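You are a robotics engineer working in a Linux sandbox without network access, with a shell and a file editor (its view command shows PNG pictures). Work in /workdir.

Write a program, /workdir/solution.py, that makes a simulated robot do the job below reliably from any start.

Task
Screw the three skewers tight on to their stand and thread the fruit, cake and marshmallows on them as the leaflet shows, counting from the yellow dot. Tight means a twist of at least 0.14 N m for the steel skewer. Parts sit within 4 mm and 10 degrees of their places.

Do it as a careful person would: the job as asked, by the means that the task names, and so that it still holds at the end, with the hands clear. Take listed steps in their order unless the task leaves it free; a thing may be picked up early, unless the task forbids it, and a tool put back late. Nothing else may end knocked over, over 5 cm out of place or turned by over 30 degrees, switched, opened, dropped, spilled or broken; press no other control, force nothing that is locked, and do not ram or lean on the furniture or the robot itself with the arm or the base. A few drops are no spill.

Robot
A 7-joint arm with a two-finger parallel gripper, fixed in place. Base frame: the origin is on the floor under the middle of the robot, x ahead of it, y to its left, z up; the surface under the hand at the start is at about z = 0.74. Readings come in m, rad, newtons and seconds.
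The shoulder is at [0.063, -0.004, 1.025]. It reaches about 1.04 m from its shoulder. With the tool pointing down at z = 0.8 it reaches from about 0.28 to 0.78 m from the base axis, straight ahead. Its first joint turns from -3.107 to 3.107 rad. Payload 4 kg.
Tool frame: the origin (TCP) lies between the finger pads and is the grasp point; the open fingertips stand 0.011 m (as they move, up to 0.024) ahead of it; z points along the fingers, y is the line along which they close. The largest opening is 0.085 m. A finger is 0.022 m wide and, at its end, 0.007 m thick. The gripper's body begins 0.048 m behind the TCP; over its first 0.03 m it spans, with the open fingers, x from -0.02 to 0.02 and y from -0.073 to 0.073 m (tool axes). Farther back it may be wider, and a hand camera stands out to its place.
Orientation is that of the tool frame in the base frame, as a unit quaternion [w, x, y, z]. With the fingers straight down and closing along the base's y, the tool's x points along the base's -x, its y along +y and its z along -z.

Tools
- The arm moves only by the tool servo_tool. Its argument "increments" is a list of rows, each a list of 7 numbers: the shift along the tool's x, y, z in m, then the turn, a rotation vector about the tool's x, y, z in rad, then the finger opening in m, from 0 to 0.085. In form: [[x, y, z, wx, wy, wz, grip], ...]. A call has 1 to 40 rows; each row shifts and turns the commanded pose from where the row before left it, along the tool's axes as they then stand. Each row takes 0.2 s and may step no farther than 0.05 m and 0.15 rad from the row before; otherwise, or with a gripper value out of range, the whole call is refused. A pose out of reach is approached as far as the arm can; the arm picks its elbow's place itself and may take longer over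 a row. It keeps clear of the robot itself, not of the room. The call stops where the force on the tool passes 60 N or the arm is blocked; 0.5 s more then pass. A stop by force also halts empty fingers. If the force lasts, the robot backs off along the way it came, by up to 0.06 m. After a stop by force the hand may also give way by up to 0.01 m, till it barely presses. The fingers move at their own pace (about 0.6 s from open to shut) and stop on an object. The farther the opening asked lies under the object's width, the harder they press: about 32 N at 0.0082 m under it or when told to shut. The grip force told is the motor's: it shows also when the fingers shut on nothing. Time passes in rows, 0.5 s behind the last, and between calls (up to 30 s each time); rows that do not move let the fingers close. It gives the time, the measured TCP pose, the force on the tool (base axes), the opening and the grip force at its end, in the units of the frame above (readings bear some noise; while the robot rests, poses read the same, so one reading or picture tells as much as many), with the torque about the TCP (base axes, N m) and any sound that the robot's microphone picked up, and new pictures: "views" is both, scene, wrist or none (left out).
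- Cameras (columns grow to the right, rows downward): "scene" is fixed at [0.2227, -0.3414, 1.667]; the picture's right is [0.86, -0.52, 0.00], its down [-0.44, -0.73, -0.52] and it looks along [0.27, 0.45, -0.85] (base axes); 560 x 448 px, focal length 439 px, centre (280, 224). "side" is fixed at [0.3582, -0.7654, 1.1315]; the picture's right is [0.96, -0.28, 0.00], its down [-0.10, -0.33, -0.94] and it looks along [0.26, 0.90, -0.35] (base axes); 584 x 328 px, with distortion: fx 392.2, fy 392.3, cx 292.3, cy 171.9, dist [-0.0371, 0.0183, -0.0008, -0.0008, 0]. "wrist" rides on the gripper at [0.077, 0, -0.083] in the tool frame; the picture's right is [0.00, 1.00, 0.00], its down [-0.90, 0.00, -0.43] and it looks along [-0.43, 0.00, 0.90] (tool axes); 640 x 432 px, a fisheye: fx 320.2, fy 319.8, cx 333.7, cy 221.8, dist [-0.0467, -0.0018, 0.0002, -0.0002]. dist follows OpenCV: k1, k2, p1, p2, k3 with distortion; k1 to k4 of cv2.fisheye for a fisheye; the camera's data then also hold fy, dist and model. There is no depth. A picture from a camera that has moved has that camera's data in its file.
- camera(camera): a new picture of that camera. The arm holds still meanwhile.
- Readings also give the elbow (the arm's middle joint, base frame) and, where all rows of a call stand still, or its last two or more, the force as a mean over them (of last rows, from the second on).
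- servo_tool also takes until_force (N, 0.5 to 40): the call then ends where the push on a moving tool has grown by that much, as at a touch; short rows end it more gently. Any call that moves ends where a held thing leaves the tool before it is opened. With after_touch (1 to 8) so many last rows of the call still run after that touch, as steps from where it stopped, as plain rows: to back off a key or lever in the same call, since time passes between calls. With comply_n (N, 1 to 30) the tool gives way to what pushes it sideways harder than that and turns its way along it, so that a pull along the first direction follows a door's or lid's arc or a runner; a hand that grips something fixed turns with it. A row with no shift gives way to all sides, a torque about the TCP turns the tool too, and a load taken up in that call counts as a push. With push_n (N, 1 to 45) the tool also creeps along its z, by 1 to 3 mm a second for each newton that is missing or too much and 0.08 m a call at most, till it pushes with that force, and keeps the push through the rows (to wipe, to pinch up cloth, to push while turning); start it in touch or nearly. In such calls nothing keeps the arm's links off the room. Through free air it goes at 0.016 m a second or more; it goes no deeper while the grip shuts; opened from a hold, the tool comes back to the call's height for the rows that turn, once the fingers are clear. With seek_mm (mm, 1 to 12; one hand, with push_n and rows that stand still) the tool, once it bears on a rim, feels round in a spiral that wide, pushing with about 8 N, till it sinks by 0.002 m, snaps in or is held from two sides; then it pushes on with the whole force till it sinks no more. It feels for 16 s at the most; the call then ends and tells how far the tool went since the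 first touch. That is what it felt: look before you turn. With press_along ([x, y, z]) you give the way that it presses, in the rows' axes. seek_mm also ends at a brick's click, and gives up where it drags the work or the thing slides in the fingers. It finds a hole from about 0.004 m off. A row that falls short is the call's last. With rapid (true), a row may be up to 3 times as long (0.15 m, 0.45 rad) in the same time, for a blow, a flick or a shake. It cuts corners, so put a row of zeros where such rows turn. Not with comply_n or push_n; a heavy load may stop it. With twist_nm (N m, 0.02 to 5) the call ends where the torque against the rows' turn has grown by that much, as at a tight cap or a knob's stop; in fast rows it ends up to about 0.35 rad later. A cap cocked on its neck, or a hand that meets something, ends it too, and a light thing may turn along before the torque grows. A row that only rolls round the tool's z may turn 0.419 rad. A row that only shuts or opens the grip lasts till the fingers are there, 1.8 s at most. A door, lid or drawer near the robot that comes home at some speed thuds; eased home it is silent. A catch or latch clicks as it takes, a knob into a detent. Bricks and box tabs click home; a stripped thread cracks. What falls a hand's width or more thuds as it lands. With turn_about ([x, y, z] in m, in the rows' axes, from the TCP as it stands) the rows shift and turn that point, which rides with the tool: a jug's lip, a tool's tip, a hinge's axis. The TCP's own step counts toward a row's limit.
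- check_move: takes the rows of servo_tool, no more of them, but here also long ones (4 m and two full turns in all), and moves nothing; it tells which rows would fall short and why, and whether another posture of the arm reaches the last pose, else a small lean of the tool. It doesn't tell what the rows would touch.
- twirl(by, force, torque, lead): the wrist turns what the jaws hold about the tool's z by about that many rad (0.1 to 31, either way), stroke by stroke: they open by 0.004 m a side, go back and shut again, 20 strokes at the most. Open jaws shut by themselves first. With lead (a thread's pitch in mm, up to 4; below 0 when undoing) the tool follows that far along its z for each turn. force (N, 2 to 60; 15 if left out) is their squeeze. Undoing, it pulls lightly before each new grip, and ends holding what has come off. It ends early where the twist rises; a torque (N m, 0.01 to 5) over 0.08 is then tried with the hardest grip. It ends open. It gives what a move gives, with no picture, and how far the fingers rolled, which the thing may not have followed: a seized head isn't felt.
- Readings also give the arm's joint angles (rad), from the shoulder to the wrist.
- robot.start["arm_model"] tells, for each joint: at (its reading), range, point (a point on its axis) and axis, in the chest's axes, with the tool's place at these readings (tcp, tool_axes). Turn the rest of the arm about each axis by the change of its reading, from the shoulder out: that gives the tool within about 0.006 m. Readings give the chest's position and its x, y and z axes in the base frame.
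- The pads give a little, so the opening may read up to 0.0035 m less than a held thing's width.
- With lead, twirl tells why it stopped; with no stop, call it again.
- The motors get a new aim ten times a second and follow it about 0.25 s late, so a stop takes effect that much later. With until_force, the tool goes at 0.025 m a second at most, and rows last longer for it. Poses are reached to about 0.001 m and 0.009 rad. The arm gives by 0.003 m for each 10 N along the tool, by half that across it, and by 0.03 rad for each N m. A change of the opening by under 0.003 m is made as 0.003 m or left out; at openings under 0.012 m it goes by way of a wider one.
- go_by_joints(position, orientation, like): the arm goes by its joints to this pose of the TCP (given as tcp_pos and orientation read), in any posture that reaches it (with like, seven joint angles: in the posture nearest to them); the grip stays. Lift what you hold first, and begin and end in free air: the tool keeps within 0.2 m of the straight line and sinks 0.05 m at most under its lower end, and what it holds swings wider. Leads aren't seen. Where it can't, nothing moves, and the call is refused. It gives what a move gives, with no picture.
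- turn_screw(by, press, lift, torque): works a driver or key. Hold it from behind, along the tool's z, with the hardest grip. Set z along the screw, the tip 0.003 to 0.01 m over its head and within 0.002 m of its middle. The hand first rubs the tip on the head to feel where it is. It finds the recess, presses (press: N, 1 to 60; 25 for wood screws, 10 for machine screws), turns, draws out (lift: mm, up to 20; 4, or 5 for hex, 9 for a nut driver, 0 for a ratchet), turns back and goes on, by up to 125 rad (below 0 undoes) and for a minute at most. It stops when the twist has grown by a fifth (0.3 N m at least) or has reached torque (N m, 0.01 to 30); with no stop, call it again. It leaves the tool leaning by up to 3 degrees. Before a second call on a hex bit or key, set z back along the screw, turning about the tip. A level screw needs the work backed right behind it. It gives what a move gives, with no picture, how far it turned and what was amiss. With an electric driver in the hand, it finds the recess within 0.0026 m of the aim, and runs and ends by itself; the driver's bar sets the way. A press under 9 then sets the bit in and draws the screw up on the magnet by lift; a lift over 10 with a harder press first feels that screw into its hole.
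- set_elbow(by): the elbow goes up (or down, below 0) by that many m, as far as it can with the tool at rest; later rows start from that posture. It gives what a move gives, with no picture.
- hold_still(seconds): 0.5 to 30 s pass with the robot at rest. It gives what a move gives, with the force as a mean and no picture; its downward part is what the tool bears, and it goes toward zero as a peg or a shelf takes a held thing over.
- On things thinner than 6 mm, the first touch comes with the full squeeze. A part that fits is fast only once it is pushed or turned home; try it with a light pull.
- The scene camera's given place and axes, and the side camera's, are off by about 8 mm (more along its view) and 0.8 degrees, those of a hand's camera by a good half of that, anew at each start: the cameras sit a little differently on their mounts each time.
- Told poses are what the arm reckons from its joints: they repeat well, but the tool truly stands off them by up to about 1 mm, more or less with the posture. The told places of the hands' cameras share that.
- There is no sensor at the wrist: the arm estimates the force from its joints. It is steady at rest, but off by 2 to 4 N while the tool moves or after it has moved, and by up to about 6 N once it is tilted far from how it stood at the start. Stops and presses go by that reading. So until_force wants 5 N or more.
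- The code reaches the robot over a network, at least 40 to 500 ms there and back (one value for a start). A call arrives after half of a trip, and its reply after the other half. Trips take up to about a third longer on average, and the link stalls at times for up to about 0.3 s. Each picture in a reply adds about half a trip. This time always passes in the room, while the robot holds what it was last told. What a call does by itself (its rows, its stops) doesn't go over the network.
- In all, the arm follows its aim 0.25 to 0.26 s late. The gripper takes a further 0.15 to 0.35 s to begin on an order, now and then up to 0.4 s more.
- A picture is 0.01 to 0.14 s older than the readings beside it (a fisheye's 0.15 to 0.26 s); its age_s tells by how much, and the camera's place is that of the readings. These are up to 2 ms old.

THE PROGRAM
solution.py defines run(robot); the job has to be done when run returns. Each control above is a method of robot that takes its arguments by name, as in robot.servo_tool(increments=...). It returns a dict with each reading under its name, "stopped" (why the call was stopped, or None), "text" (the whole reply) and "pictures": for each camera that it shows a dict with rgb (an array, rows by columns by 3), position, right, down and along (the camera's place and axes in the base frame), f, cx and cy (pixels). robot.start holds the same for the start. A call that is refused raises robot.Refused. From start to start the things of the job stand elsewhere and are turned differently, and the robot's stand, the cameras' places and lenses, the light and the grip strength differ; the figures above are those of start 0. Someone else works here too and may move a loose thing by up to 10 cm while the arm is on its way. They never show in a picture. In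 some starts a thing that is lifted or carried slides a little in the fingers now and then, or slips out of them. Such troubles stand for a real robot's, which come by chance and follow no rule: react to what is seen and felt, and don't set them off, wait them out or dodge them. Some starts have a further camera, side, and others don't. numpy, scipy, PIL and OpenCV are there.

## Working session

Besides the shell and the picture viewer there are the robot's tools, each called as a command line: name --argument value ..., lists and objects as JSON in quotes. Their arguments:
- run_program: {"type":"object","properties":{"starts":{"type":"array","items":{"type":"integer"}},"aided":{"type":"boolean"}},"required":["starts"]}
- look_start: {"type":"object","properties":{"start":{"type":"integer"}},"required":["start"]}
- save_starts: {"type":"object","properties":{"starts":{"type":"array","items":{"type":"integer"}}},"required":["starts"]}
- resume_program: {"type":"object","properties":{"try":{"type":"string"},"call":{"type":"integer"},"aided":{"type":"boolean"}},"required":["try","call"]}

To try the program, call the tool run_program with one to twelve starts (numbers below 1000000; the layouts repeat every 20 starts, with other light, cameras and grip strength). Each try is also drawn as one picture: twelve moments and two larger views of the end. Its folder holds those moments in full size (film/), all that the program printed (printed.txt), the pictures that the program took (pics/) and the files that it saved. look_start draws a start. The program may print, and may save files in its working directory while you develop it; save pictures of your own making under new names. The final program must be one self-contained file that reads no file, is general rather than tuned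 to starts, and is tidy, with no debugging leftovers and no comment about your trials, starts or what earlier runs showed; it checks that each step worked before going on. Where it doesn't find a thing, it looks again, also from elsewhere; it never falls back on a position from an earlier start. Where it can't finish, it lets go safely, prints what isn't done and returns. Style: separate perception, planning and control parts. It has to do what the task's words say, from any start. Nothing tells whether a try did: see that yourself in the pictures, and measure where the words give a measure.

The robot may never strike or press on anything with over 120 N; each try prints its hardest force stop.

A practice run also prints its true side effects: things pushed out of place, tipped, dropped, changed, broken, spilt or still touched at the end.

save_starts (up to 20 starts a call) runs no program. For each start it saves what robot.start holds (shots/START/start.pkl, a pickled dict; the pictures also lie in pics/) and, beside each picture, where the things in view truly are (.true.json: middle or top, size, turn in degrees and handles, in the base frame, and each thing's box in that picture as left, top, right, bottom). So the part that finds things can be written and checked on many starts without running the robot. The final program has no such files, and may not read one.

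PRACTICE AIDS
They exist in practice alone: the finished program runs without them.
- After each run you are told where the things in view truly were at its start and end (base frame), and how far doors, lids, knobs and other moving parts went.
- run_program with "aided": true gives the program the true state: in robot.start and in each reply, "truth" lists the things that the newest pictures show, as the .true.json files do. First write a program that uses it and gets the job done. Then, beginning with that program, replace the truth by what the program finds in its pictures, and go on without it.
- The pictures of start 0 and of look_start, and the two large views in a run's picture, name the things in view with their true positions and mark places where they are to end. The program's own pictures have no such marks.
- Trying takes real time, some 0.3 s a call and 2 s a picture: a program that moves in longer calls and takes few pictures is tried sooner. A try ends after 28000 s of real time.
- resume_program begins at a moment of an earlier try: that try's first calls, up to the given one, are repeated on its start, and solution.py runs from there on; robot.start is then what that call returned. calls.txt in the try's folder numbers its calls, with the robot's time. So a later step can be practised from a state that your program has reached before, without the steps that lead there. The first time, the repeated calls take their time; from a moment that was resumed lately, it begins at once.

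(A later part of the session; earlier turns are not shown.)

run_program --starts '[0,1,2,3,4,6,7,8,10,11,13,18]' --aided true

```text
start 0: the program ran to its end; ended at 62 s after 26 calls; force stops 0; side effects: none; picture: runs/016_start0/film.png
truly, at the start (base frame, m): cake cube middle [0.469, 0.501, 0.753], turned -101.0 degrees; cored strawberry middle [0.461, 0.331, 0.754], turned 178.0 degrees; marshmallow middle [0.762, 0.425, 0.753], turned -11.0 degrees; pineapple chunk middle [0.722, -0.044, 0.75], turned -49.0 degrees; melon round middle [0.617, -0.008, 0.755], turned 3.0 degrees; pineapple chunk middle [0.475, 0.015, 0.75], turned 82.0 degrees; cake cube middle [0.498, 0.257, 0.753], turned 128.0 degrees; melon round middle [0.468, 0.084, 0.751], turned -33.0 degrees; marshmallow middle [0.617, 0.308, 0.753], turned 176.0 degrees; cored strawberry middle [0.518, 0.564, 0.754], turned 80.0 degrees; melon round middle [0.491, -0.125, 0.751], turned 60.0 degrees; marshmallow middle [0.463, 0.397, 0.753], turned 141.0 degrees; cake cube middle [0.527, 0.428, 0.765], turned -4.0 degrees; cored strawberry middle [0.698, 0.253, 0.754], turned -166.0 degrees; pineapple chunk middle [0.549, 0.002, 0.755], turned 180.0 degrees; steel skewer middle [0.762, 0.072, 0.749], turned -8.0 degrees
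truly, at the end (base frame, m): cake cube middle [0.469, 0.501, 0.753], turned -101.0 degrees; cored strawberry middle [0.461, 0.331, 0.754], turned 178.0 degrees; marshmallow middle [0.762, 0.425, 0.753], turned -11.0 degrees; pineapple chunk middle [0.722, -0.044, 0.75], turned -49.0 degrees; melon round middle [0.617, -0.008, 0.755], turned 3.0 degrees; pineapple chunk middle [0.475, 0.015, 0.75], turned 82.0 degrees; cake cube middle [0.498, 0.257, 0.753], turned 128.0 degrees; melon round middle [0.468, 0.084, 0.751], turned -33.0 degrees; marshmallow middle [0.617, 0.308, 0.753], turned 176.0 degrees; cored strawberry middle [0.518, 0.564, 0.754], turned 80.0 degrees; melon round middle [0.491, -0.125, 0.751], turned 60.0 degrees; marshmallow middle [0.463, 0.397, 0.753], turned 141.0 degrees; cake cube middle [0.527, 0.428, 0.765], turned -4.0 degrees; cored strawberry middle [0.698, 0.253, 0.754], turned -166.0 degrees; pineapple chunk middle [0.549, 0.002, 0.755], turned 180.0 degrees; steel skewer middle [0.762, 0.072, 0.749], turned -8.0 degrees
go [0.464 0.462 1.004] strain 0.06 [ 0.94  0.52  0.    1.37  0.22  0.92 -0.59] 9.3 [ 0.      0.0004 -0.0002] None
go [0.46  0.153 1.004] strain 0.02 [ 0.43  0.1   0.    1.98  0.14  0.7  -0.34] 12.6 [ 0.0002 -0.0002  0.0002] None
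go [ 0.46  -0.153  1.004] strain 0.02 [-0.43  0.1   0.    1.98 -0.14  0.7   0.33] 16.5 [-0.0001 -0.     -0.0003] None
go [ 0.464 -0.462  1.004] strain 0.06 [-0.94  0.52  0.    1.37 -0.22  0.92  0.58] 19.6 [-0.0003 -0.0003 -0.0005] None
go [ 0.647 -0.428  1.002] strain 0.03 [-0.69  0.76  0.    0.95 -0.17  1.02  0.41] 22.4 [ 0.0001  0.0004 -0.0001] None
go [ 0.686 -0.145  1.006] strain 0.0 [-0.25  0.59  0.    1.24 -0.05  0.97  0.15] 25.3 [ 0.0004 -0.0002  0.0001] None
go [0.686 0.145 1.006] strain 0.0 [ 0.25  0.59  0.    1.24  0.05  0.97 -0.15] 28.2 [-0.0007  0.0002  0.    ] None
go [0.647 0.428 1.002] strain 0.03 [ 0.69  0.77  0.    0.95  0.17  1.02 -0.41] 31.1 [ 0.0001  0.0005 -0.0005] None
go [0.587 0.372 0.892] strain 1.09 [ 0.8   1.11  0.    0.59  0.4   1.63 -2.01] 37.3 [0.0003 0.0003 0.0003] None
go [0.498 0.219 0.867] strain 0.25 [ 0.76  0.52  0.    2.26 -1.18 -0.52  0.51] 47.3 [ 0.0001 -0.0004  0.0004] None
go [0.587 0.067 0.892] strain 0.48 [-0.11  0.6   0.    1.65 -0.57  0.86  1.69] 53.0 [ 0.0002 -0.0003  0.0002] None
go [0.591 0.219 0.911] strain 0.03 [ 0.41  0.68  0.    1.33  0.04  1.05 -0.43] 60.7 [-0.0002 -0.0004  0.0001] None

start 1: the program ran to its end; ended at 53 s after 27 calls; force stops 0; side effects: none; picture: runs/016_start1/film.png
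truly, at the start (base frame, m): cake cube middle [0.48, 0.159, 0.753], turned 150.0 degrees; cored strawberry middle [0.468, -0.03, 0.754], turned 69.0 degrees; marshmallow middle [0.697, 0.271, 0.765], turned -100.0 degrees; pineapple chunk middle [0.471, -0.119, 0.75], turned -126.0 degrees; melon round middle [0.702, -0.07, 0.751], turned -85.0 degrees; pineapple chunk middle [0.542, -0.526, 0.75], turned -141.0 degrees; cake cube middle [0.593, 0.077, 0.765], turned 81.0 degrees; melon round middle [0.566, -0.384, 0.763], turned 71.0 degrees; marshmallow middle [0.574, 0.338, 0.753], turned -32.0 degrees; cored strawberry middle [0.64, 0.04, 0.754], turned -142.0 degrees; melon round middle [0.478, -0.349, 0.751], turned -64.0 degrees; marshmallow middle [0.701, 0.052, 0.753], turned 167.0 degrees; cake cube middle [0.649, 0.296, 0.753], turned -86.0 degrees; cored strawberry middle [0.5, 0.104, 0.754], turned 117.0 degrees; pineapple chunk middle [0.689, -0.369, 0.75], turned -43.0 degrees; steel skewer middle [0.489, -0.19, 0.749], turned 132.0 degrees
truly, at the end (base frame, m): cake cube middle [0.48, 0.159, 0.753], turned 150.0 degrees; cored strawberry middle [0.468, -0.03, 0.754], turned 69.0 degrees; marshmallow middle [0.697, 0.271, 0.765], turned -100.0 degrees; pineapple chunk middle [0.471, -0.119, 0.75], turned -126.0 degrees; melon round middle [0.702, -0.07, 0.751], turned -85.0 degrees; pineapple chunk middle [0.542, -0.526, 0.75], turned -141.0 degrees; cake cube middle [0.593, 0.077, 0.765], turned 81.0 degrees; melon round middle [0.566, -0.384, 0.763], turned 71.0 degrees; marshmallow middle [0.574, 0.338, 0.753], turned -32.0 degrees; cored strawberry middle [0.64, 0.04, 0.754], turned -142.0 degrees; melon round middle [0.478, -0.349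, 0.751], turned -64.0 degrees; marshmallow middle [0.701, 0.052, 0.753], turned 167.0 degrees; cake cube middle [0.649, 0.296, 0.753], turned -86.0 degrees; cored strawberry middle [0.5, 0.104, 0.754], turned 117.0 degrees; pineapple chunk middle [0.689, -0.369, 0.75], turned -43.0 degrees; steel skewer middle [0.489, -0.19, 0.749], turned 132.0 degrees
go [0.464 0.462 1.004] strain 0.06 [ 0.94  0.52  0.    1.37  0.22  0.92 -0.59] 9.3 [-0.0005  0.0001  0.0001] None
go [0.46  0.153 1.004] strain 0.02 [ 0.43  0.1   0.    1.98  0.14  0.7  -0.34] 12.0 [ 0.0001 -0.0005 -0.0001] None
go [ 0.46  -0.153  1.004] strain 0.02 [-0.43  0.1   0.    1.98 -0.14  0.7   0.34] 15.1 [-0.0003 -0.0003 -0.0002] None
go [ 0.464 -0.462  1.004] strain 0.06 [-0.94  0.52  0.    1.37 -0.22  0.92  0.58] 17.6 [-0.0005 -0.0004 -0.0001] None
go [ 0.647 -0.428  1.002] strain 0.03 [-0.69  0.77  0.    0.95 -0.17  1.02  0.41] 19.6 [ 0.0005  0.0005 -0.    ] None
go [ 0.686 -0.145  1.006] strain 0.0 [-0.25  0.59  0.    1.24 -0.05  0.97  0.15] 21.7 [-0.0005  0.0003  0.0001] None
go [0.686 0.145 1.006] strain 0.0 [ 0.25  0.59  0.    1.24  0.05  0.97 -0.15] 24.0 [-0.0007 -0.0001  0.0002] None
go [0.647 0.428 1.002] strain 0.03 [ 0.69  0.76  0.    0.95  0.17  1.02 -0.41] 26.2 [ 0.0002  0.0002 -0.0005] None
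go [0.587 0.058 0.892] strain 0.56 [ 0.36  0.66  0.    1.54  0.52  1.01 -1.86] 31.5 [ 0.0001 -0.0001 -0.0001] None
go [ 0.498 -0.094  0.867] strain 7.53 [-0.39  0.45  0.    2.48  0.51 -0.54 -0.16] 38.1 [-0.0006 -0.0003 -0.0001] None
go [ 0.587 -0.246  0.892] strain 0.63 [-0.65  0.86  0.    1.13 -0.43  1.31  2.  ] 46.1 [ 0.0001 -0.0006 -0.    ] None
go [ 0.591 -0.094  0.911] strain 0.01 [-0.18  0.6   0.    1.48 -0.02  0.98  0.19] 52.2 [-0.      0.0005 -0.0002] None

start 2: the program ran to its end; ended at 59 s after 26 calls; force stops 0; side effects: none; picture: runs/016_start2/film.png
truly, at the start (base frame, m): cake cube middle [0.47, 0.449, 0.753], turned -27.0 degrees; cored strawberry middle [0.64, 0.66, 0.754], turned 17.0 degrees; marshmallow middle [0.664, 0.48, 0.765], turned -149.0 degrees; pineapple chunk middle [0.543, -0.144, 0.762], turned 172.0 degrees; melon round middle [0.717, 0.113, 0.751], turned 61.0 degrees; pineapple chunk middle [0.461, -0.05, 0.75], turned -25.0 degrees; cake cube middle [0.732, 0.328, 0.753], turned -85.0 degrees; melon round middle [0.671, -0.223, 0.751], turned -90.0 degrees; marshmallow middle [0.539, 0.451, 0.765], turned -92.0 degrees; cored strawberry middle [0.734, 0.277, 0.754], turned -73.0 degrees; melon round middle [0.459, 0.047, 0.751], turned 135.0 degrees; marshmallow middle [0.752, 0.572, 0.753], turned 115.0 degrees; cake cube middle [0.473, 0.237, 0.753], turned -111.0 degrees; cored strawberry middle [0.677, 0.175, 0.754], turned 29.0 degrees; pineapple chunk middle [0.764, -0.204, 0.75], turned -168.0 degrees; steel skewer middle [0.823, -0.012, 0.749], turned 43.0 degrees
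truly, at the end (base frame, m): cake cube middle [0.47, 0.449, 0.753], turned -27.0 degrees; cored strawberry middle [0.64, 0.66, 0.754], turned 17.0 degrees; marshmallow middle [0.664, 0.48, 0.765], turned -149.0 degrees; pineapple chunk middle [0.543, -0.144, 0.762], turned 172.0 degrees; melon round middle [0.717, 0.113, 0.751], turned 61.0 degrees; pineapple chunk middle [0.461, -0.05, 0.75], turned -25.0 degrees; cake cube middle [0.732, 0.328, 0.753], turned -85.0 degrees; melon round middle [0.671, -0.223, 0.751], turned -90.0 degrees; marshmallow middle [0.539, 0.451, 0.765], turned -92.0 degrees; cored strawberry middle [0.734, 0.277, 0.754], turned -73.0 degrees; melon round middle [0.459, 0.047, 0.751], turned 135.0 degrees; marshmallow middle [0.752, 0.572, 0.753], turned 115.0 degrees; cake cube middle [0.473, 0.237, 0.753], turned -111.0 degrees; cored strawberry middle [0.677, 0.175, 0.754], turned 29.0 degrees; pineapple chunk middle [0.764, -0.204, 0.75], turned -168.0 degrees; steel skewer middle [0.823, -0.012, 0.749], turned 43.0 degrees
go [0.464 0.462 1.004] strain 0.06 [ 0.94  0.52  0.    1.37  0.22  0.92 -0.58] 9.0 [-0.0006 -0.0002  0.0002] None
go [0.46  0.153 1.004] strain 0.02 [ 0.43  0.1   0.    1.98  0.14  0.7  -0.34] 12.0 [ 0.0003 -0.0002  0.0004] None
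go [ 0.46  -0.153  1.004] strain 0.02 [-0.43  0.1   0.    1.98 -0.14  0.7   0.33] 15.6 [-0.0002 -0.0002 -0.0004] None
go [ 0.464 -0.462  1.004] strain 0.06 [-0.94  0.52  0.    1.37 -0.22  0.92  0.58] 18.6 [ 0.     -0.0003 -0.0001] None
go [ 0.647 -0.428  1.002] strain 0.03 [-0.69  0.77  0.    0.95 -0.17  1.02  0.41] 21.1 [ 0.0006  0.0002 -0.    ] None
go [ 0.686 -0.145  1.006] strain 0.0 [-0.25  0.59  0.    1.23 -0.05  0.97  0.15] 23.6 [-0.0002  0.0005  0.0003] None
go [0.686 0.145 1.006] strain 0.0 [ 0.25  0.59  0.    1.23  0.05  0.97 -0.15] 26.4 [-0.0005  0.0006 -0.0001] None
go [0.647 0.428 1.002] strain 0.03 [ 0.69  0.77  0.    0.95  0.17  1.02 -0.41] 29.0 [-0.0006  0.0003  0.0001] None
go [0.587 0.371 0.892] strain 1.06 [ 0.8   1.11  0.    0.59  0.4   1.63 -2.01] 35.0 [ 0.0002 -0.     -0.    ] None
go [0.498 0.219 0.867] strain 0.25 [ 0.76  0.52  0.    2.27 -1.17 -0.52  0.51] 44.8 [-0.0003 -0.0004  0.0005] None
go [0.587 0.066 0.892] strain 0.48 [-0.12  0.6   0.    1.65 -0.57  0.86  1.69] 50.1 [-0.0001 -0.0002  0.0004] None
go [0.591 0.219 0.911] strain 0.03 [ 0.41  0.68  0.    1.33  0.04  1.05 -0.43] 57.6 [-0.0005 -0.0002 -0.0002] None

start 3: the program ran to its end; ended at 62 s after 27 calls; force stops 0; side effects: none; picture: runs/016_start3/film.png
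truly, at the start (base frame, m): cake cube middle [0.564, 0.473, 0.765], turned 158.0 degrees; cored strawberry middle [0.693, 0.158, 0.754], turned -109.0 degrees; marshmallow middle [0.747, 0.165, 0.753], turned -10.0 degrees; pineapple chunk middle [0.712, -0.087, 0.75], turned 11.0 degrees; melon round middle [0.459, -0.017, 0.751], turned 19.0 degrees; pineapple chunk middle [0.535, -0.38, 0.75], turned 65.0 degrees; cake cube middle [0.471, 0.194, 0.753], turned 20.0 degrees; melon round middle [0.476, -0.111, 0.751], turned 73.0 degrees; marshmallow middle [0.495, 0.25, 0.753], turned -9.0 degrees; cored strawberry middle [0.674, 0.106, 0.754], turned 164.0 degrees; melon round middle [0.635, -0.457, 0.751], turned -96.0 degrees; marshmallow middle [0.51, 0.415, 0.765], turned 65.0 degrees; cake cube middle [0.73, 0.095, 0.753], turned 178.0 degrees; cored strawberry middle [0.651, 0.289, 0.754], turned 175.0 degrees; pineapple chunk middle [0.789, -0.182, 0.75], turned -51.0 degrees; steel skewer middle [0.712, -0.406, 0.749], turned 179.0 degrees
truly, at the end (base frame, m): cake cube middle [0.564, 0.473, 0.765], turned 158.0 degrees; cored strawberry middle [0.693, 0.158, 0.754], turned -109.0 degrees; marshmallow middle [0.747, 0.165, 0.753], turned -10.0 degrees; pineapple chunk middle [0.712, -0.087, 0.75], turned 11.0 degrees; melon round middle [0.459, -0.017, 0.751], turned 19.0 degrees; pineapple chunk middle [0.535, -0.38, 0.75], turned 65.0 degrees; cake cube middle [0.471, 0.194, 0.753], turned 20.0 degrees; melon round middle [0.476, -0.111, 0.751], turned 73.0 degrees; marshmallow middle [0.495, 0.25, 0.753], turned -9.0 degrees; cored strawberry middle [0.674, 0.106, 0.754], turned 164.0 degrees; melon round middle [0.635, -0.457, 0.751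], turned -96.0 degrees; marshmallow middle [0.51, 0.415, 0.765], turned 65.0 degrees; cake cube middle [0.73, 0.095, 0.753], turned 178.0 degrees; cored strawberry middle [0.651, 0.289, 0.754], turned 175.0 degrees; pineapple chunk middle [0.789, -0.182, 0.75], turned -51.0 degrees; steel skewer middle [0.712, -0.406, 0.749], turned 179.0 degrees
go [0.464 0.462 1.004] strain 0.06 [ 0.94  0.52  0.    1.37  0.22  0.92 -0.59] 9.7 [-0.0005 -0.0001  0.0001] None
go [0.46  0.153 1.004] strain 0.02 [ 0.43  0.1   0.    1.98  0.14  0.7  -0.34] 12.1 [-0.0003 -0.001   0.0003] None
go [ 0.46  -0.153  1.004] strain 0.02 [-0.43  0.1   0.    1.98 -0.14  0.7   0.33] 15.1 [-0.0003 -0.0001  0.0006] None
go [ 0.464 -0.462  1.004] strain 0.06 [-0.94  0.52  0.    1.37 -0.22  0.92  0.58] 17.6 [ 0.0001 -0.0006 -0.0005] None
go [ 0.647 -0.428  1.002] strain 0.03 [-0.69  0.77  0.    0.95 -0.17  1.02  0.41] 19.6 [ 0.0004 -0.0004 -0.0002] None
go [ 0.686 -0.145  1.006] strain 0.0 [-0.25  0.59  0.    1.23 -0.05  0.97  0.15] 21.8 [ 0.0002  0.0002 -0.0001] None
go [0.686 0.145 1.006] strain 0.0 [ 0.25  0.59  0.    1.23  0.05  0.97 -0.15] 23.9 [-0.0001  0.0005  0.    ] None
go [0.647 0.428 1.002] strain 0.03 [ 0.69  0.77  0.    0.95  0.17  1.02 -0.41] 26.7 [ 0.0006 -0.0007  0.0003] None
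go [0.587 0.16  0.892] strain 0.61 [ 0.53  0.75  0.    1.36  0.47  1.16 -1.95] 32.7 [-0.     -0.0003 -0.0004] None
go [0.498 0.008 0.867] strain inf [ 0.03  0.43  0.    2.53  3.1   0.56 -3.13] 40.7 [ 0.0001 -0.0001 -0.0001] None
go [ 0.587 -0.144  0.892] strain 0.6 [-0.51  0.73  0.    1.39 -0.48  1.13  1.94] 55.5 [-0.     -0.0003 -0.0001] None
go [0.591 0.008 0.911] strain 0.0 [ 0.02  0.58  0.    1.51  0.    0.96 -0.02] 62.0 [-0.      0.      0.0007] None

start 4: the program ran to its end; ended at 56 s after 27 calls; force stops 0; side effects: none; picture: runs/016_start4/film.png
truly, at the start (base frame, m): cake cube middle [0.707, 0.293, 0.754], turned -164.0 degrees; cored strawberry middle [0.58, 0.371, 0.754], turned 75.0 degrees; marshmallow middle [0.733, 0.213, 0.753], turned -47.0 degrees; pineapple chunk middle [0.852, -0.156, 0.75], turned -129.0 degrees; melon round middle [0.588, -0.092, 0.763], turned 111.0 degrees; pineapple chunk middle [0.529, 0.11, 0.75], turned 44.0 degrees; cake cube middle [0.793, 0.485, 0.765], turned 165.0 degrees; melon round middle [0.727, -0.302, 0.751], turned -131.0 degrees; marshmallow middle [0.524, 0.27, 0.753], turned -45.0 degrees; cored strawberry middle [0.719, 0.58, 0.754], turned -53.0 degrees; melon round middle [0.78, 0.059, 0.751], turned -144.0 degrees; marshmallow middle [0.758, 0.165, 0.753], turned 87.0 degrees; cake cube middle [0.549, 0.527, 0.753], turned -128.0 degrees; cored strawberry middle [0.529, 0.452, 0.754], turned -34.0 degrees; pineapple chunk middle [0.601, -0.257, 0.75], turned 31.0 degrees; steel skewer middle [0.728, 0.077, 0.749], turned 87.0 degrees
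truly, at the end (base frame, m): cake cube middle [0.707, 0.293, 0.754], turned -164.0 degrees; cored strawberry middle [0.58, 0.371, 0.754], turned 75.0 degrees; marshmallow middle [0.733, 0.213, 0.753], turned -47.0 degrees; pineapple chunk middle [0.852, -0.156, 0.75], turned -129.0 degrees; melon round middle [0.588, -0.092, 0.763], turned 111.0 degrees; pineapple chunk middle [0.529, 0.11, 0.75], turned 44.0 degrees; cake cube middle [0.793, 0.485, 0.765], turned 165.0 degrees; melon round middle [0.727, -0.302, 0.751], turned -131.0 degrees; marshmallow middle [0.524, 0.27, 0.753], turned -45.0 degrees; cored strawberry middle [0.719, 0.58, 0.754], turned -53.0 degrees; melon round middle [0.78, 0.059, 0.751], turned -144.0 degrees; marshmallow middle [0.758, 0.165, 0.753], turned 87.0 degrees; cake cube middle [0.549, 0.527, 0.753], turned -128.0 degrees; cored strawberry middle [0.529, 0.452, 0.754], turned -34.0 degrees; pineapple chunk middle [0.601, -0.257, 0.75], turned 31.0 degrees; steel skewer middle [0.728, 0.077, 0.749], turned 87.0 degrees
go [0.464 0.462 1.004] strain 0.06 [ 0.94  0.52  0.    1.37  0.22  0.92 -0.58] 8.5 [0.0001 0.0005 0.0003] None
go [0.46  0.153 1.004] strain 0.02 [ 0.43  0.1   0.    1.98  0.14  0.7  -0.33] 11.2 [-0.0002 -0.0007  0.0002] None
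go [ 0.46  -0.153  1.004] strain 0.02 [-0.43  0.1   0.    1.98 -0.14  0.7   0.34] 14.6 [ 0.     -0.0006  0.    ] None
go [ 0.464 -0.462  1.004] strain 0.06 [-0.94  0.52  0.    1.37 -0.22  0.92  0.59] 17.6 [ 0.0002 -0.0004 -0.0003] None
go [ 0.647 -0.428  1.002] strain 0.03 [-0.69  0.77  0.    0.95 -0.17  1.02  0.41] 20.1 [ 0.0001 -0.0003 -0.0004] None
go [ 0.686 -0.145  1.006] strain 0.0 [-0.25  0.59  0.    1.24 -0.05  0.97  0.15] 22.5 [ 0.      0.0008 -0.0003] None
go [0.686 0.145 1.006] strain 0.0 [ 0.25  0.59  0.    1.24  0.05  0.97 -0.15] 25.0 [-0.0005  0.0008 -0.0004] None
go [0.647 0.428 1.002] strain 0.03 [ 0.69  0.77  0.    0.95  0.17  1.02 -0.41] 27.4 [0.0005 0.     0.0004] None
go [0.587 0.291 0.892] strain 0.64 [ 0.71  0.93  0.    0.98  0.42  1.4  -2.02] 33.2 [-0.0001  0.0005 -0.    ] None
go [0.498 0.139 0.867] strain 3.61 [ 0.54  0.47  0.    2.42 -0.76 -0.52  0.27] 41.9 [-0.0002 -0.0001  0.0005] None
go [ 0.587 -0.013  0.892] strain 0.53 [-0.27  0.63  0.    1.59 -0.54  0.95  1.8 ] 48.5 [-0.0003  0.0001 -0.    ] None
go [0.591 0.139 0.911] strain 0.01 [ 0.27  0.62  0.    1.44  0.03  1.   -0.28] 55.7 [ 0.0002 -0.0004 -0.0004] None

start 6: the program ran to its end; ended at 54 s after 27 calls; force stops 0; side effects: none; picture: runs/016_start6/film.png
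truly, at the start (base frame, m): cake cube middle [0.47, 0.296, 0.753], turned -33.0 degrees; cored strawberry middle [0.707, 0.551, 0.754], turned 39.0 degrees; marshmallow middle [0.55, 0.33, 0.765], turned -167.0 degrees; pineapple chunk middle [0.619, -0.234, 0.75], turned 158.0 degrees; melon round middle [0.555, -0.035, 0.763], turned 175.0 degrees; pineapple chunk middle [0.472, -0.162, 0.75], turned 131.0 degrees; cake cube middle [0.533, 0.55, 0.753], turned 173.0 degrees; melon round middle [0.534, -0.251, 0.751], turned -60.0 degrees; marshmallow middle [0.476, 0.375, 0.753], turned 107.0 degrees; cored strawberry middle [0.506, 0.439, 0.757], turned 173.0 degrees; melon round middle [0.789, -0.227, 0.751], turned 70.0 degrees; marshmallow middle [0.531, 0.496, 0.765], turned -94.0 degrees; cake cube middle [0.777, 0.502, 0.753], turned -76.0 degrees; cored strawberry middle [0.606, 0.429, 0.766], turned -93.0 degrees; pineapple chunk middle [0.707, 0.006, 0.75], turned 139.0 degrees; steel skewer middle [0.699, 0.166, 0.749], turned -85.0 degrees
truly, at the end (base frame, m): cake cube middle [0.47, 0.296, 0.753], turned -33.0 degrees; cored strawberry middle [0.707, 0.551, 0.754], turned 39.0 degrees; marshmallow middle [0.55, 0.33, 0.765], turned -167.0 degrees; pineapple chunk middle [0.619, -0.234, 0.75], turned 158.0 degrees; melon round middle [0.555, -0.035, 0.763], turned 175.0 degrees; pineapple chunk middle [0.472, -0.162, 0.75], turned 131.0 degrees; cake cube middle [0.533, 0.55, 0.753], turned 173.0 degrees; melon round middle [0.534, -0.251, 0.751], turned -60.0 degrees; marshmallow middle [0.476, 0.375, 0.753], turned 107.0 degrees; cored strawberry middle [0.506, 0.439, 0.757], turned 173.0 degrees; melon round middle [0.789, -0.227,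 0.751], turned 70.0 degrees; marshmallow middle [0.531, 0.496, 0.765], turned -94.0 degrees; cake cube middle [0.777, 0.502, 0.753], turned -76.0 degrees; cored strawberry middle [0.606, 0.429, 0.766], turned -93.0 degrees; pineapple chunk middle [0.707, 0.006, 0.75], turned 139.0 degrees; steel skewer middle [0.699, 0.166, 0.749], turned -85.0 degrees
go [0.464 0.462 1.004] strain 0.06 [ 0.94  0.52  0.    1.36  0.22  0.92 -0.58] 8.4 [0.0002 0.0005 0.    ] None
go [0.46  0.153 1.004] strain 0.02 [ 0.43  0.1   0.    1.98  0.14  0.7  -0.34] 11.0 [0.     0.0001 0.0002] None
go [ 0.46  -0.153  1.004] strain 0.02 [-0.43  0.1   0.    1.98 -0.14  0.7   0.33] 14.1 [-0.0005 -0.0003 -0.0005] None
go [ 0.464 -0.462  1.004] strain 0.06 [-0.94  0.52  0.    1.37 -0.22  0.92  0.58] 16.7 [ 0.     -0.0004 -0.0001] None
go [ 0.647 -0.428  1.002] strain 0.03 [-0.69  0.77  0.    0.95 -0.17  1.02  0.41] 18.7 [0.0009 0.0005 0.0001] None
go [ 0.686 -0.145  1.006] strain 0.0 [-0.25  0.59  0.    1.23 -0.05  0.97  0.15] 21.6 [ 0.0003 -0.0013 -0.001 ] None
go [0.686 0.145 1.006] strain 0.0 [ 0.25  0.59  0.    1.23  0.05  0.97 -0.15] 23.8 [ 0.     -0.0001 -0.0005] None
go [0.647 0.428 1.002] strain 0.03 [ 0.69  0.77  0.    0.95  0.17  1.02 -0.41] 26.7 [0.0005 0.0002 0.0002] None
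go [0.587 0.302 0.892] strain 0.64 [ 0.72  0.95  0.    0.94  0.41  1.43 -2.02] 32.3 [ 0.0002  0.0002 -0.0004] None
go [0.498 0.15  0.867] strain 2.73 [ 0.58  0.47  0.    2.4  -0.82 -0.52  0.3 ] 40.6 [ 0.0002 -0.0003 -0.0001] None
go [ 0.587 -0.002  0.892] strain 0.53 [-0.25  0.63  0.    1.6  -0.55  0.94  1.79] 46.8 [-0.0001  0.0003 -0.0003] None
go [0.591 0.15  0.911] strain 0.01 [ 0.29  0.63  0.    1.43  0.03  1.   -0.3 ] 53.7 [-0.0001  0.0002 -0.0005] None

start 7: the program ran to its end; ended at 63 s after 27 calls; force stops 0; side effects: none; picture: runs/016_start7/film.png
truly, at the start (base frame, m): cake cube middle [0.491, 0.349, 0.754], turned -68.0 degrees; cored strawberry middle [0.691, 0.15, 0.754], turned -173.0 degrees; marshmallow middle [0.753, 0.427, 0.753], turned -166.0 degrees; pineapple chunk middle [0.567, -0.294, 0.762], turned 130.0 degrees; melon round middle [0.751, -0.326, 0.751], turned -142.0 degrees; pineapple chunk middle [0.564, -0.175, 0.762], turned 3.0 degrees; cake cube middle [0.748, 0.227, 0.754], turned -106.0 degrees; melon round middle [0.761, 0.027, 0.751], turned 125.0 degrees; marshmallow middle [0.495, 0.445, 0.753], turned 103.0 degrees; cored strawberry middle [0.645, 0.467, 0.754], turned -126.0 degrees; melon round middle [0.658, -0.343, 0.751], turned -150.0 degrees; marshmallow middle [0.483, 0.279, 0.753], turned -142.0 degrees; cake cube middle [0.467, 0.19, 0.753], turned -95.0 degrees; cored strawberry middle [0.672, 0.307, 0.766], turned 41.0 degrees; pineapple chunk middle [0.526, -0.381, 0.75], turned 5.0 degrees; steel skewer middle [0.731, -0.073, 0.749], turned -127.0 degrees
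truly, at the end (base frame, m): cake cube middle [0.491, 0.349, 0.754], turned -68.0 degrees; cored strawberry middle [0.691, 0.15, 0.754], turned -173.0 degrees; marshmallow middle [0.753, 0.427, 0.753], turned -166.0 degrees; pineapple chunk middle [0.567, -0.294, 0.762], turned 130.0 degrees; melon round middle [0.751, -0.326, 0.751], turned -142.0 degrees; pineapple chunk middle [0.564, -0.175, 0.762], turned 3.0 degrees; cake cube middle [0.748, 0.227, 0.754], turned -106.0 degrees; melon round middle [0.761, 0.027, 0.751], turned 125.0 degrees; marshmallow middle [0.495, 0.445, 0.753], turned 103.0 degrees; cored strawberry middle [0.645, 0.467, 0.754], turned -126.0 degrees; melon round middle [0.658, -0.343, 0.751], turned -150.0 degrees; marshmallow middle [0.483, 0.279, 0.753], turned -142.0 degrees; cake cube middle [0.467, 0.19, 0.753], turned -95.0 degrees; cored strawberry middle [0.672, 0.307, 0.766], turned 41.0 degrees; pineapple chunk middle [0.526, -0.381, 0.75], turned 5.0 degrees; steel skewer middle [0.731, -0.073, 0.749], turned -127.0 degrees
go [ 0.464 -0.462  1.004] strain 0.06 [-0.94  0.52  0.    1.37 -0.22  0.92  0.59] 9.4 [ 0.0001 -0.0001  0.0004] None
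go [ 0.46  -0.153  1.004] strain 0.02 [-0.43  0.1   0.    1.98 -0.14  0.7   0.34] 11.8 [0.0001 0.0006 0.0003] None
go [0.46  0.153 1.004] strain 0.02 [ 0.43  0.1   0.    1.98  0.14  0.69 -0.34] 14.8 [-0.0001  0.0003  0.0002] None
go [0.464 0.462 1.004] strain 0.06 [ 0.94  0.52  0.    1.37  0.22  0.92 -0.59] 17.2 [-0.0002  0.0003  0.0001] None
go [0.647 0.428 1.002] strain 0.03 [ 0.69  0.76  0.    0.95  0.17  1.02 -0.41] 19.1 [ 0.0013 -0.0009 -0.    ] None
go [0.686 0.145 1.006] strain 0.0 [ 0.25  0.59  0.    1.24  0.05  0.97 -0.15] 21.2 [-0.0002  0.     -0.0003] None
go [ 0.686 -0.145  1.006] strain 0.0 [-0.25  0.59  0.    1.24 -0.05  0.97  0.15] 23.5 [-0.0005 -0.0001  0.0006] None
go [ 0.647 -0.428  1.002] strain 0.03 [-0.69  0.77  0.    0.95 -0.17  1.02  0.41] 25.6 [-0.0002 -0.0005 -0.0003] None
go [0.587 0.195 0.892] strain 0.62 [ 0.58  0.79  0.    1.28  0.46  1.21 -1.98] 33.5 [-0.0002  0.0004  0.0001] None
go [0.498 0.043 0.867] strain inf [ 0.18  0.44  0.    2.52  2.91  0.56 -3.08] 41.2 [-0.0003 -0.0003 -0.0002] None
go [ 0.587 -0.109  0.892] strain 0.58 [-0.45  0.7   0.    1.46 -0.5   1.08  1.91] 56.2 [ 0.0001 -0.0001  0.0001] None
go [0.591 0.043 0.911] strain 0.0 [ 0.08  0.59  0.    1.51  0.01  0.96 -0.09] 62.8 [-0.     -0.0005  0.0007] None

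start 8: the program ran to its end; ended at 68 s after 27 calls; force stops 0; side effects: none; picture: runs/016_start8/film.png
truly, at the start (base frame, m): cake cube middle [0.476, 0.136, 0.753], turned -168.0 degrees; cored strawberry middle [0.694, 0.116, 0.754], turned -124.0 degrees; marshmallow middle [0.494, 0.321, 0.753], turned 132.0 degrees; pineapple chunk middle [0.53, -0.413, 0.75], turned -22.0 degrees; melon round middle [0.482, -0.203, 0.751], turned 24.0 degrees; pineapple chunk middle [0.62, -0.16, 0.755], turned -20.0 degrees; cake cube middle [0.675, 0.423, 0.753], turned 75.0 degrees; melon round middle [0.727, 0.001, 0.751], turned -167.0 degrees; marshmallow middle [0.77, 0.36, 0.753], turned -153.0 degrees; cored strawberry middle [0.751, 0.222, 0.754], turned -20.0 degrees; melon round middle [0.703, -0.214, 0.751], turned -13.0 degrees; marshmallow middle [0.486, 0.266, 0.753], turned -153.0 degrees; cake cube middle [0.508, 0.406, 0.753], turned 115.0 degrees; cored strawberry middle [0.567, 0.211, 0.766], turned -179.0 degrees; pineapple chunk middle [0.769, -0.42, 0.75], turned -109.0 degrees; steel skewer middle [0.44, -0.082, 0.749], turned 76.0 degrees
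truly, at the end (base frame, m): cake cube middle [0.476, 0.136, 0.753], turned -168.0 degrees; cored strawberry middle [0.694, 0.116, 0.754], turned -124.0 degrees; marshmallow middle [0.494, 0.321, 0.753], turned 132.0 degrees; pineapple chunk middle [0.53, -0.413, 0.75], turned -22.0 degrees; melon round middle [0.482, -0.203, 0.751], turned 24.0 degrees; pineapple chunk middle [0.62, -0.16, 0.755], turned -20.0 degrees; cake cube middle [0.675, 0.423, 0.753], turned 75.0 degrees; melon round middle [0.727, 0.001, 0.751], turned -167.0 degrees; marshmallow middle [0.77, 0.36, 0.753], turned -153.0 degrees; cored strawberry middle [0.751, 0.222, 0.754], turned -20.0 degrees; melon round middle [0.703, -0.214, 0.751], turned -13.0 degrees; marshmallow middle [0.486, 0.266, 0.753], turned -153.0 degrees; cake cube middle [0.508, 0.406, 0.753], turned 115.0 degrees; cored strawberry middle [0.567, 0.211, 0.766], turned -179.0 degrees; pineapple chunk middle [0.769, -0.42, 0.75], turned -109.0 degrees; steel skewer middle [0.44, -0.082, 0.749], turned 76.0 degrees
go [ 0.464 -0.462  1.004] strain 0.06 [-0.94  0.52  0.    1.37 -0.22  0.92  0.58] 10.3 [ 0.      0.0006 -0.0001] None
go [ 0.46  -0.153  1.004] strain 0.02 [-0.43  0.1   0.    1.98 -0.14  0.7   0.34] 13.1 [-0.0001 -0.      0.0005] None
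go [0.46  0.153 1.004] strain 0.02 [ 0.43  0.1   0.    1.98  0.14  0.7  -0.34] 16.5 [-0.0002  0.0007 -0.0001] None
go [0.464 0.462 1.004] strain 0.06 [ 0.94  0.52  0.    1.37  0.22  0.92 -0.59] 19.2 [-0.0004  0.0005 -0.0001] None
go [0.647 0.428 1.002] strain 0.03 [ 0.69  0.76  0.    0.95  0.17  1.02 -0.41] 21.7 [-0.     -0.0005 -0.    ] None
go [0.686 0.145 1.006] strain 0.0 [ 0.25  0.59  0.    1.24  0.05  0.97 -0.15] 24.1 [-0.0006 -0.0007  0.0005] None
go [ 0.686 -0.145  1.006] strain 0.0 [-0.25  0.59  0.    1.24 -0.05  0.97  0.15] 26.6 [ 0.     -0.0002  0.0002] None
go [ 0.647 -0.428  1.002] strain 0.03 [-0.69  0.77  0.    0.95 -0.17  1.02  0.41] 29.1 [-0.0004 -0.0003  0.0002] None
go [0.587 0.154 0.892] strain 0.6 [ 0.52  0.74  0.    1.37  0.48  1.14 -1.95] 37.1 [-0.0001  0.0003 -0.0001] None
go [0.498 0.002 0.867] strain inf [ 0.01  0.43  0.    2.53  3.13  0.56 -3.14] 45.6 [-0.0006 -0.      0.0003] None
go [ 0.587 -0.151  0.892] strain 0.6 [-0.52  0.74  0.    1.38 -0.48  1.14  1.94] 60.8 [ 0.0001  0.0003 -0.0001] None
go [0.591 0.002 0.911] strain 0.0 [ 0.    0.58  0.    1.51  0.    0.96 -0.  ] 67.6 [-0.0002 -0.     -0.0002] None

start 10: the program ran to its end; ended at 67 s after 26 calls; force stops 0; side effects: none; picture: runs/016_start10/film.png
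truly, at the start (base frame, m): cake cube middle [0.62, 0.132, 0.765], turned -119.0 degrees; cored strawberry middle [0.658, 0.231, 0.754], turned -111.0 degrees; marshmallow middle [0.68, -0.058, 0.753], turned -51.0 degrees; pineapple chunk middle [0.625, -0.359, 0.75], turned -94.0 degrees; melon round middle [0.717, -0.199, 0.751], turned -2.0 degrees; pineapple chunk middle [0.737, -0.291, 0.75], turned 71.0 degrees; cake cube middle [0.761, -0.122, 0.753], turned -6.0 degrees; melon round middle [0.64, -0.45, 0.763], turned 139.0 degrees; marshmallow middle [0.675, 0.171, 0.765], turned 160.0 degrees; cored strawberry middle [0.477, 0.119, 0.754], turned -37.0 degrees; melon round middle [0.774, -0.439, 0.751], turned -104.0 degrees; marshmallow middle [0.731, 0.106, 0.753], turned 51.0 degrees; cake cube middle [0.491, 0.058, 0.754], turned -114.0 degrees; cored strawberry middle [0.754, 0.024, 0.754], turned -82.0 degrees; pineapple chunk middle [0.481, -0.438, 0.75], turned -145.0 degrees; steel skewer middle [0.75, -0.629, 0.755], turned 143.0 degrees
truly, at the end (base frame, m): cake cube middle [0.62, 0.132, 0.765], turned -119.0 degrees; cored strawberry middle [0.658, 0.231, 0.754], turned -111.0 degrees; marshmallow middle [0.68, -0.058, 0.753], turned -51.0 degrees; pineapple chunk middle [0.625, -0.359, 0.75], turned -94.0 degrees; melon round middle [0.717, -0.199, 0.751], turned -2.0 degrees; pineapple chunk middle [0.737, -0.291, 0.75], turned 71.0 degrees; cake cube middle [0.761, -0.122, 0.753], turned -6.0 degrees; melon round middle [0.64, -0.45, 0.763], turned 139.0 degrees; marshmallow middle [0.675, 0.171, 0.765], turned 160.0 degrees; cored strawberry middle [0.477, 0.119, 0.754], turned -37.0 degrees; melon round middle [0.774, -0.439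, 0.751], turned -104.0 degrees; marshmallow middle [0.731, 0.106, 0.753], turned 51.0 degrees; cake cube middle [0.491, 0.058, 0.754], turned -114.0 degrees; cored strawberry middle [0.754, 0.024, 0.754], turned -82.0 degrees; pineapple chunk middle [0.481, -0.438, 0.75], turned -145.0 degrees; steel skewer middle [0.75, -0.629, 0.755], turned 143.0 degrees
go [ 0.464 -0.462  1.004] strain 0.06 [-0.94  0.52  0.    1.37 -0.22  0.92  0.58] 10.6 [-0.0005  0.0001  0.0002] None
go [ 0.46  -0.153  1.004] strain 0.02 [-0.43  0.1   0.    1.98 -0.14  0.69  0.33] 14.1 [-0.0001  0.0003  0.    ] None
go [0.46  0.153 1.004] strain 0.02 [ 0.43  0.1   0.    1.98  0.14  0.7  -0.34] 18.0 [-0.0001  0.0002  0.    ] None
go [0.464 0.462 1.004] strain 0.06 [ 0.94  0.52  0.    1.37  0.22  0.92 -0.59] 21.4 [ 0.0001  0.0003 -0.0007] None
go [0.647 0.428 1.002] strain 0.03 [ 0.69  0.77  0.    0.95  0.17  1.02 -0.41] 24.5 [ 0.0005 -0.0002 -0.0008] None
go [0.686 0.145 1.006] strain 0.0 [ 0.25  0.59  0.    1.24  0.05  0.97 -0.15] 28.1 [ 0.     0.    -0.001] None
go [ 0.686 -0.145  1.006] strain 0.0 [-0.25  0.59  0.    1.24 -0.05  0.97  0.15] 32.0 [0.0005 0.0007 0.0005] None
go [ 0.647 -0.428  1.002] strain 0.03 [-0.69  0.76  0.    0.95 -0.17  1.02  0.41] 35.0 [0.0002 0.0001 0.0006] None
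go [ 0.587 -0.047  0.892] strain 0.49 [ 0.16  0.61  0.    1.64  0.57  0.88 -1.72] 42.9 [-0.      0.0008  0.0002] None
go [ 0.498 -0.199  0.867] strain 0.34 [-0.71  0.5   0.    2.31  1.07 -0.52 -0.44] 48.7 [-0.0003  0.0004  0.0002] None
go [ 0.587 -0.351  0.892] strain 0.64 [-0.78  1.05  0.    0.71 -0.4   1.56  2.02] 58.8 [-0.0001  0.0002  0.0001] None
go [ 0.591 -0.199  0.911] strain 0.02 [-0.38  0.66  0.    1.36 -0.04  1.04  0.39] 65.3 [-0.      0.0011 -0.    ] None

start 11: the program ran to its end; ended at 74 s after 28 calls; force stops 0; side effects: none; picture: runs/016_start11/film.png
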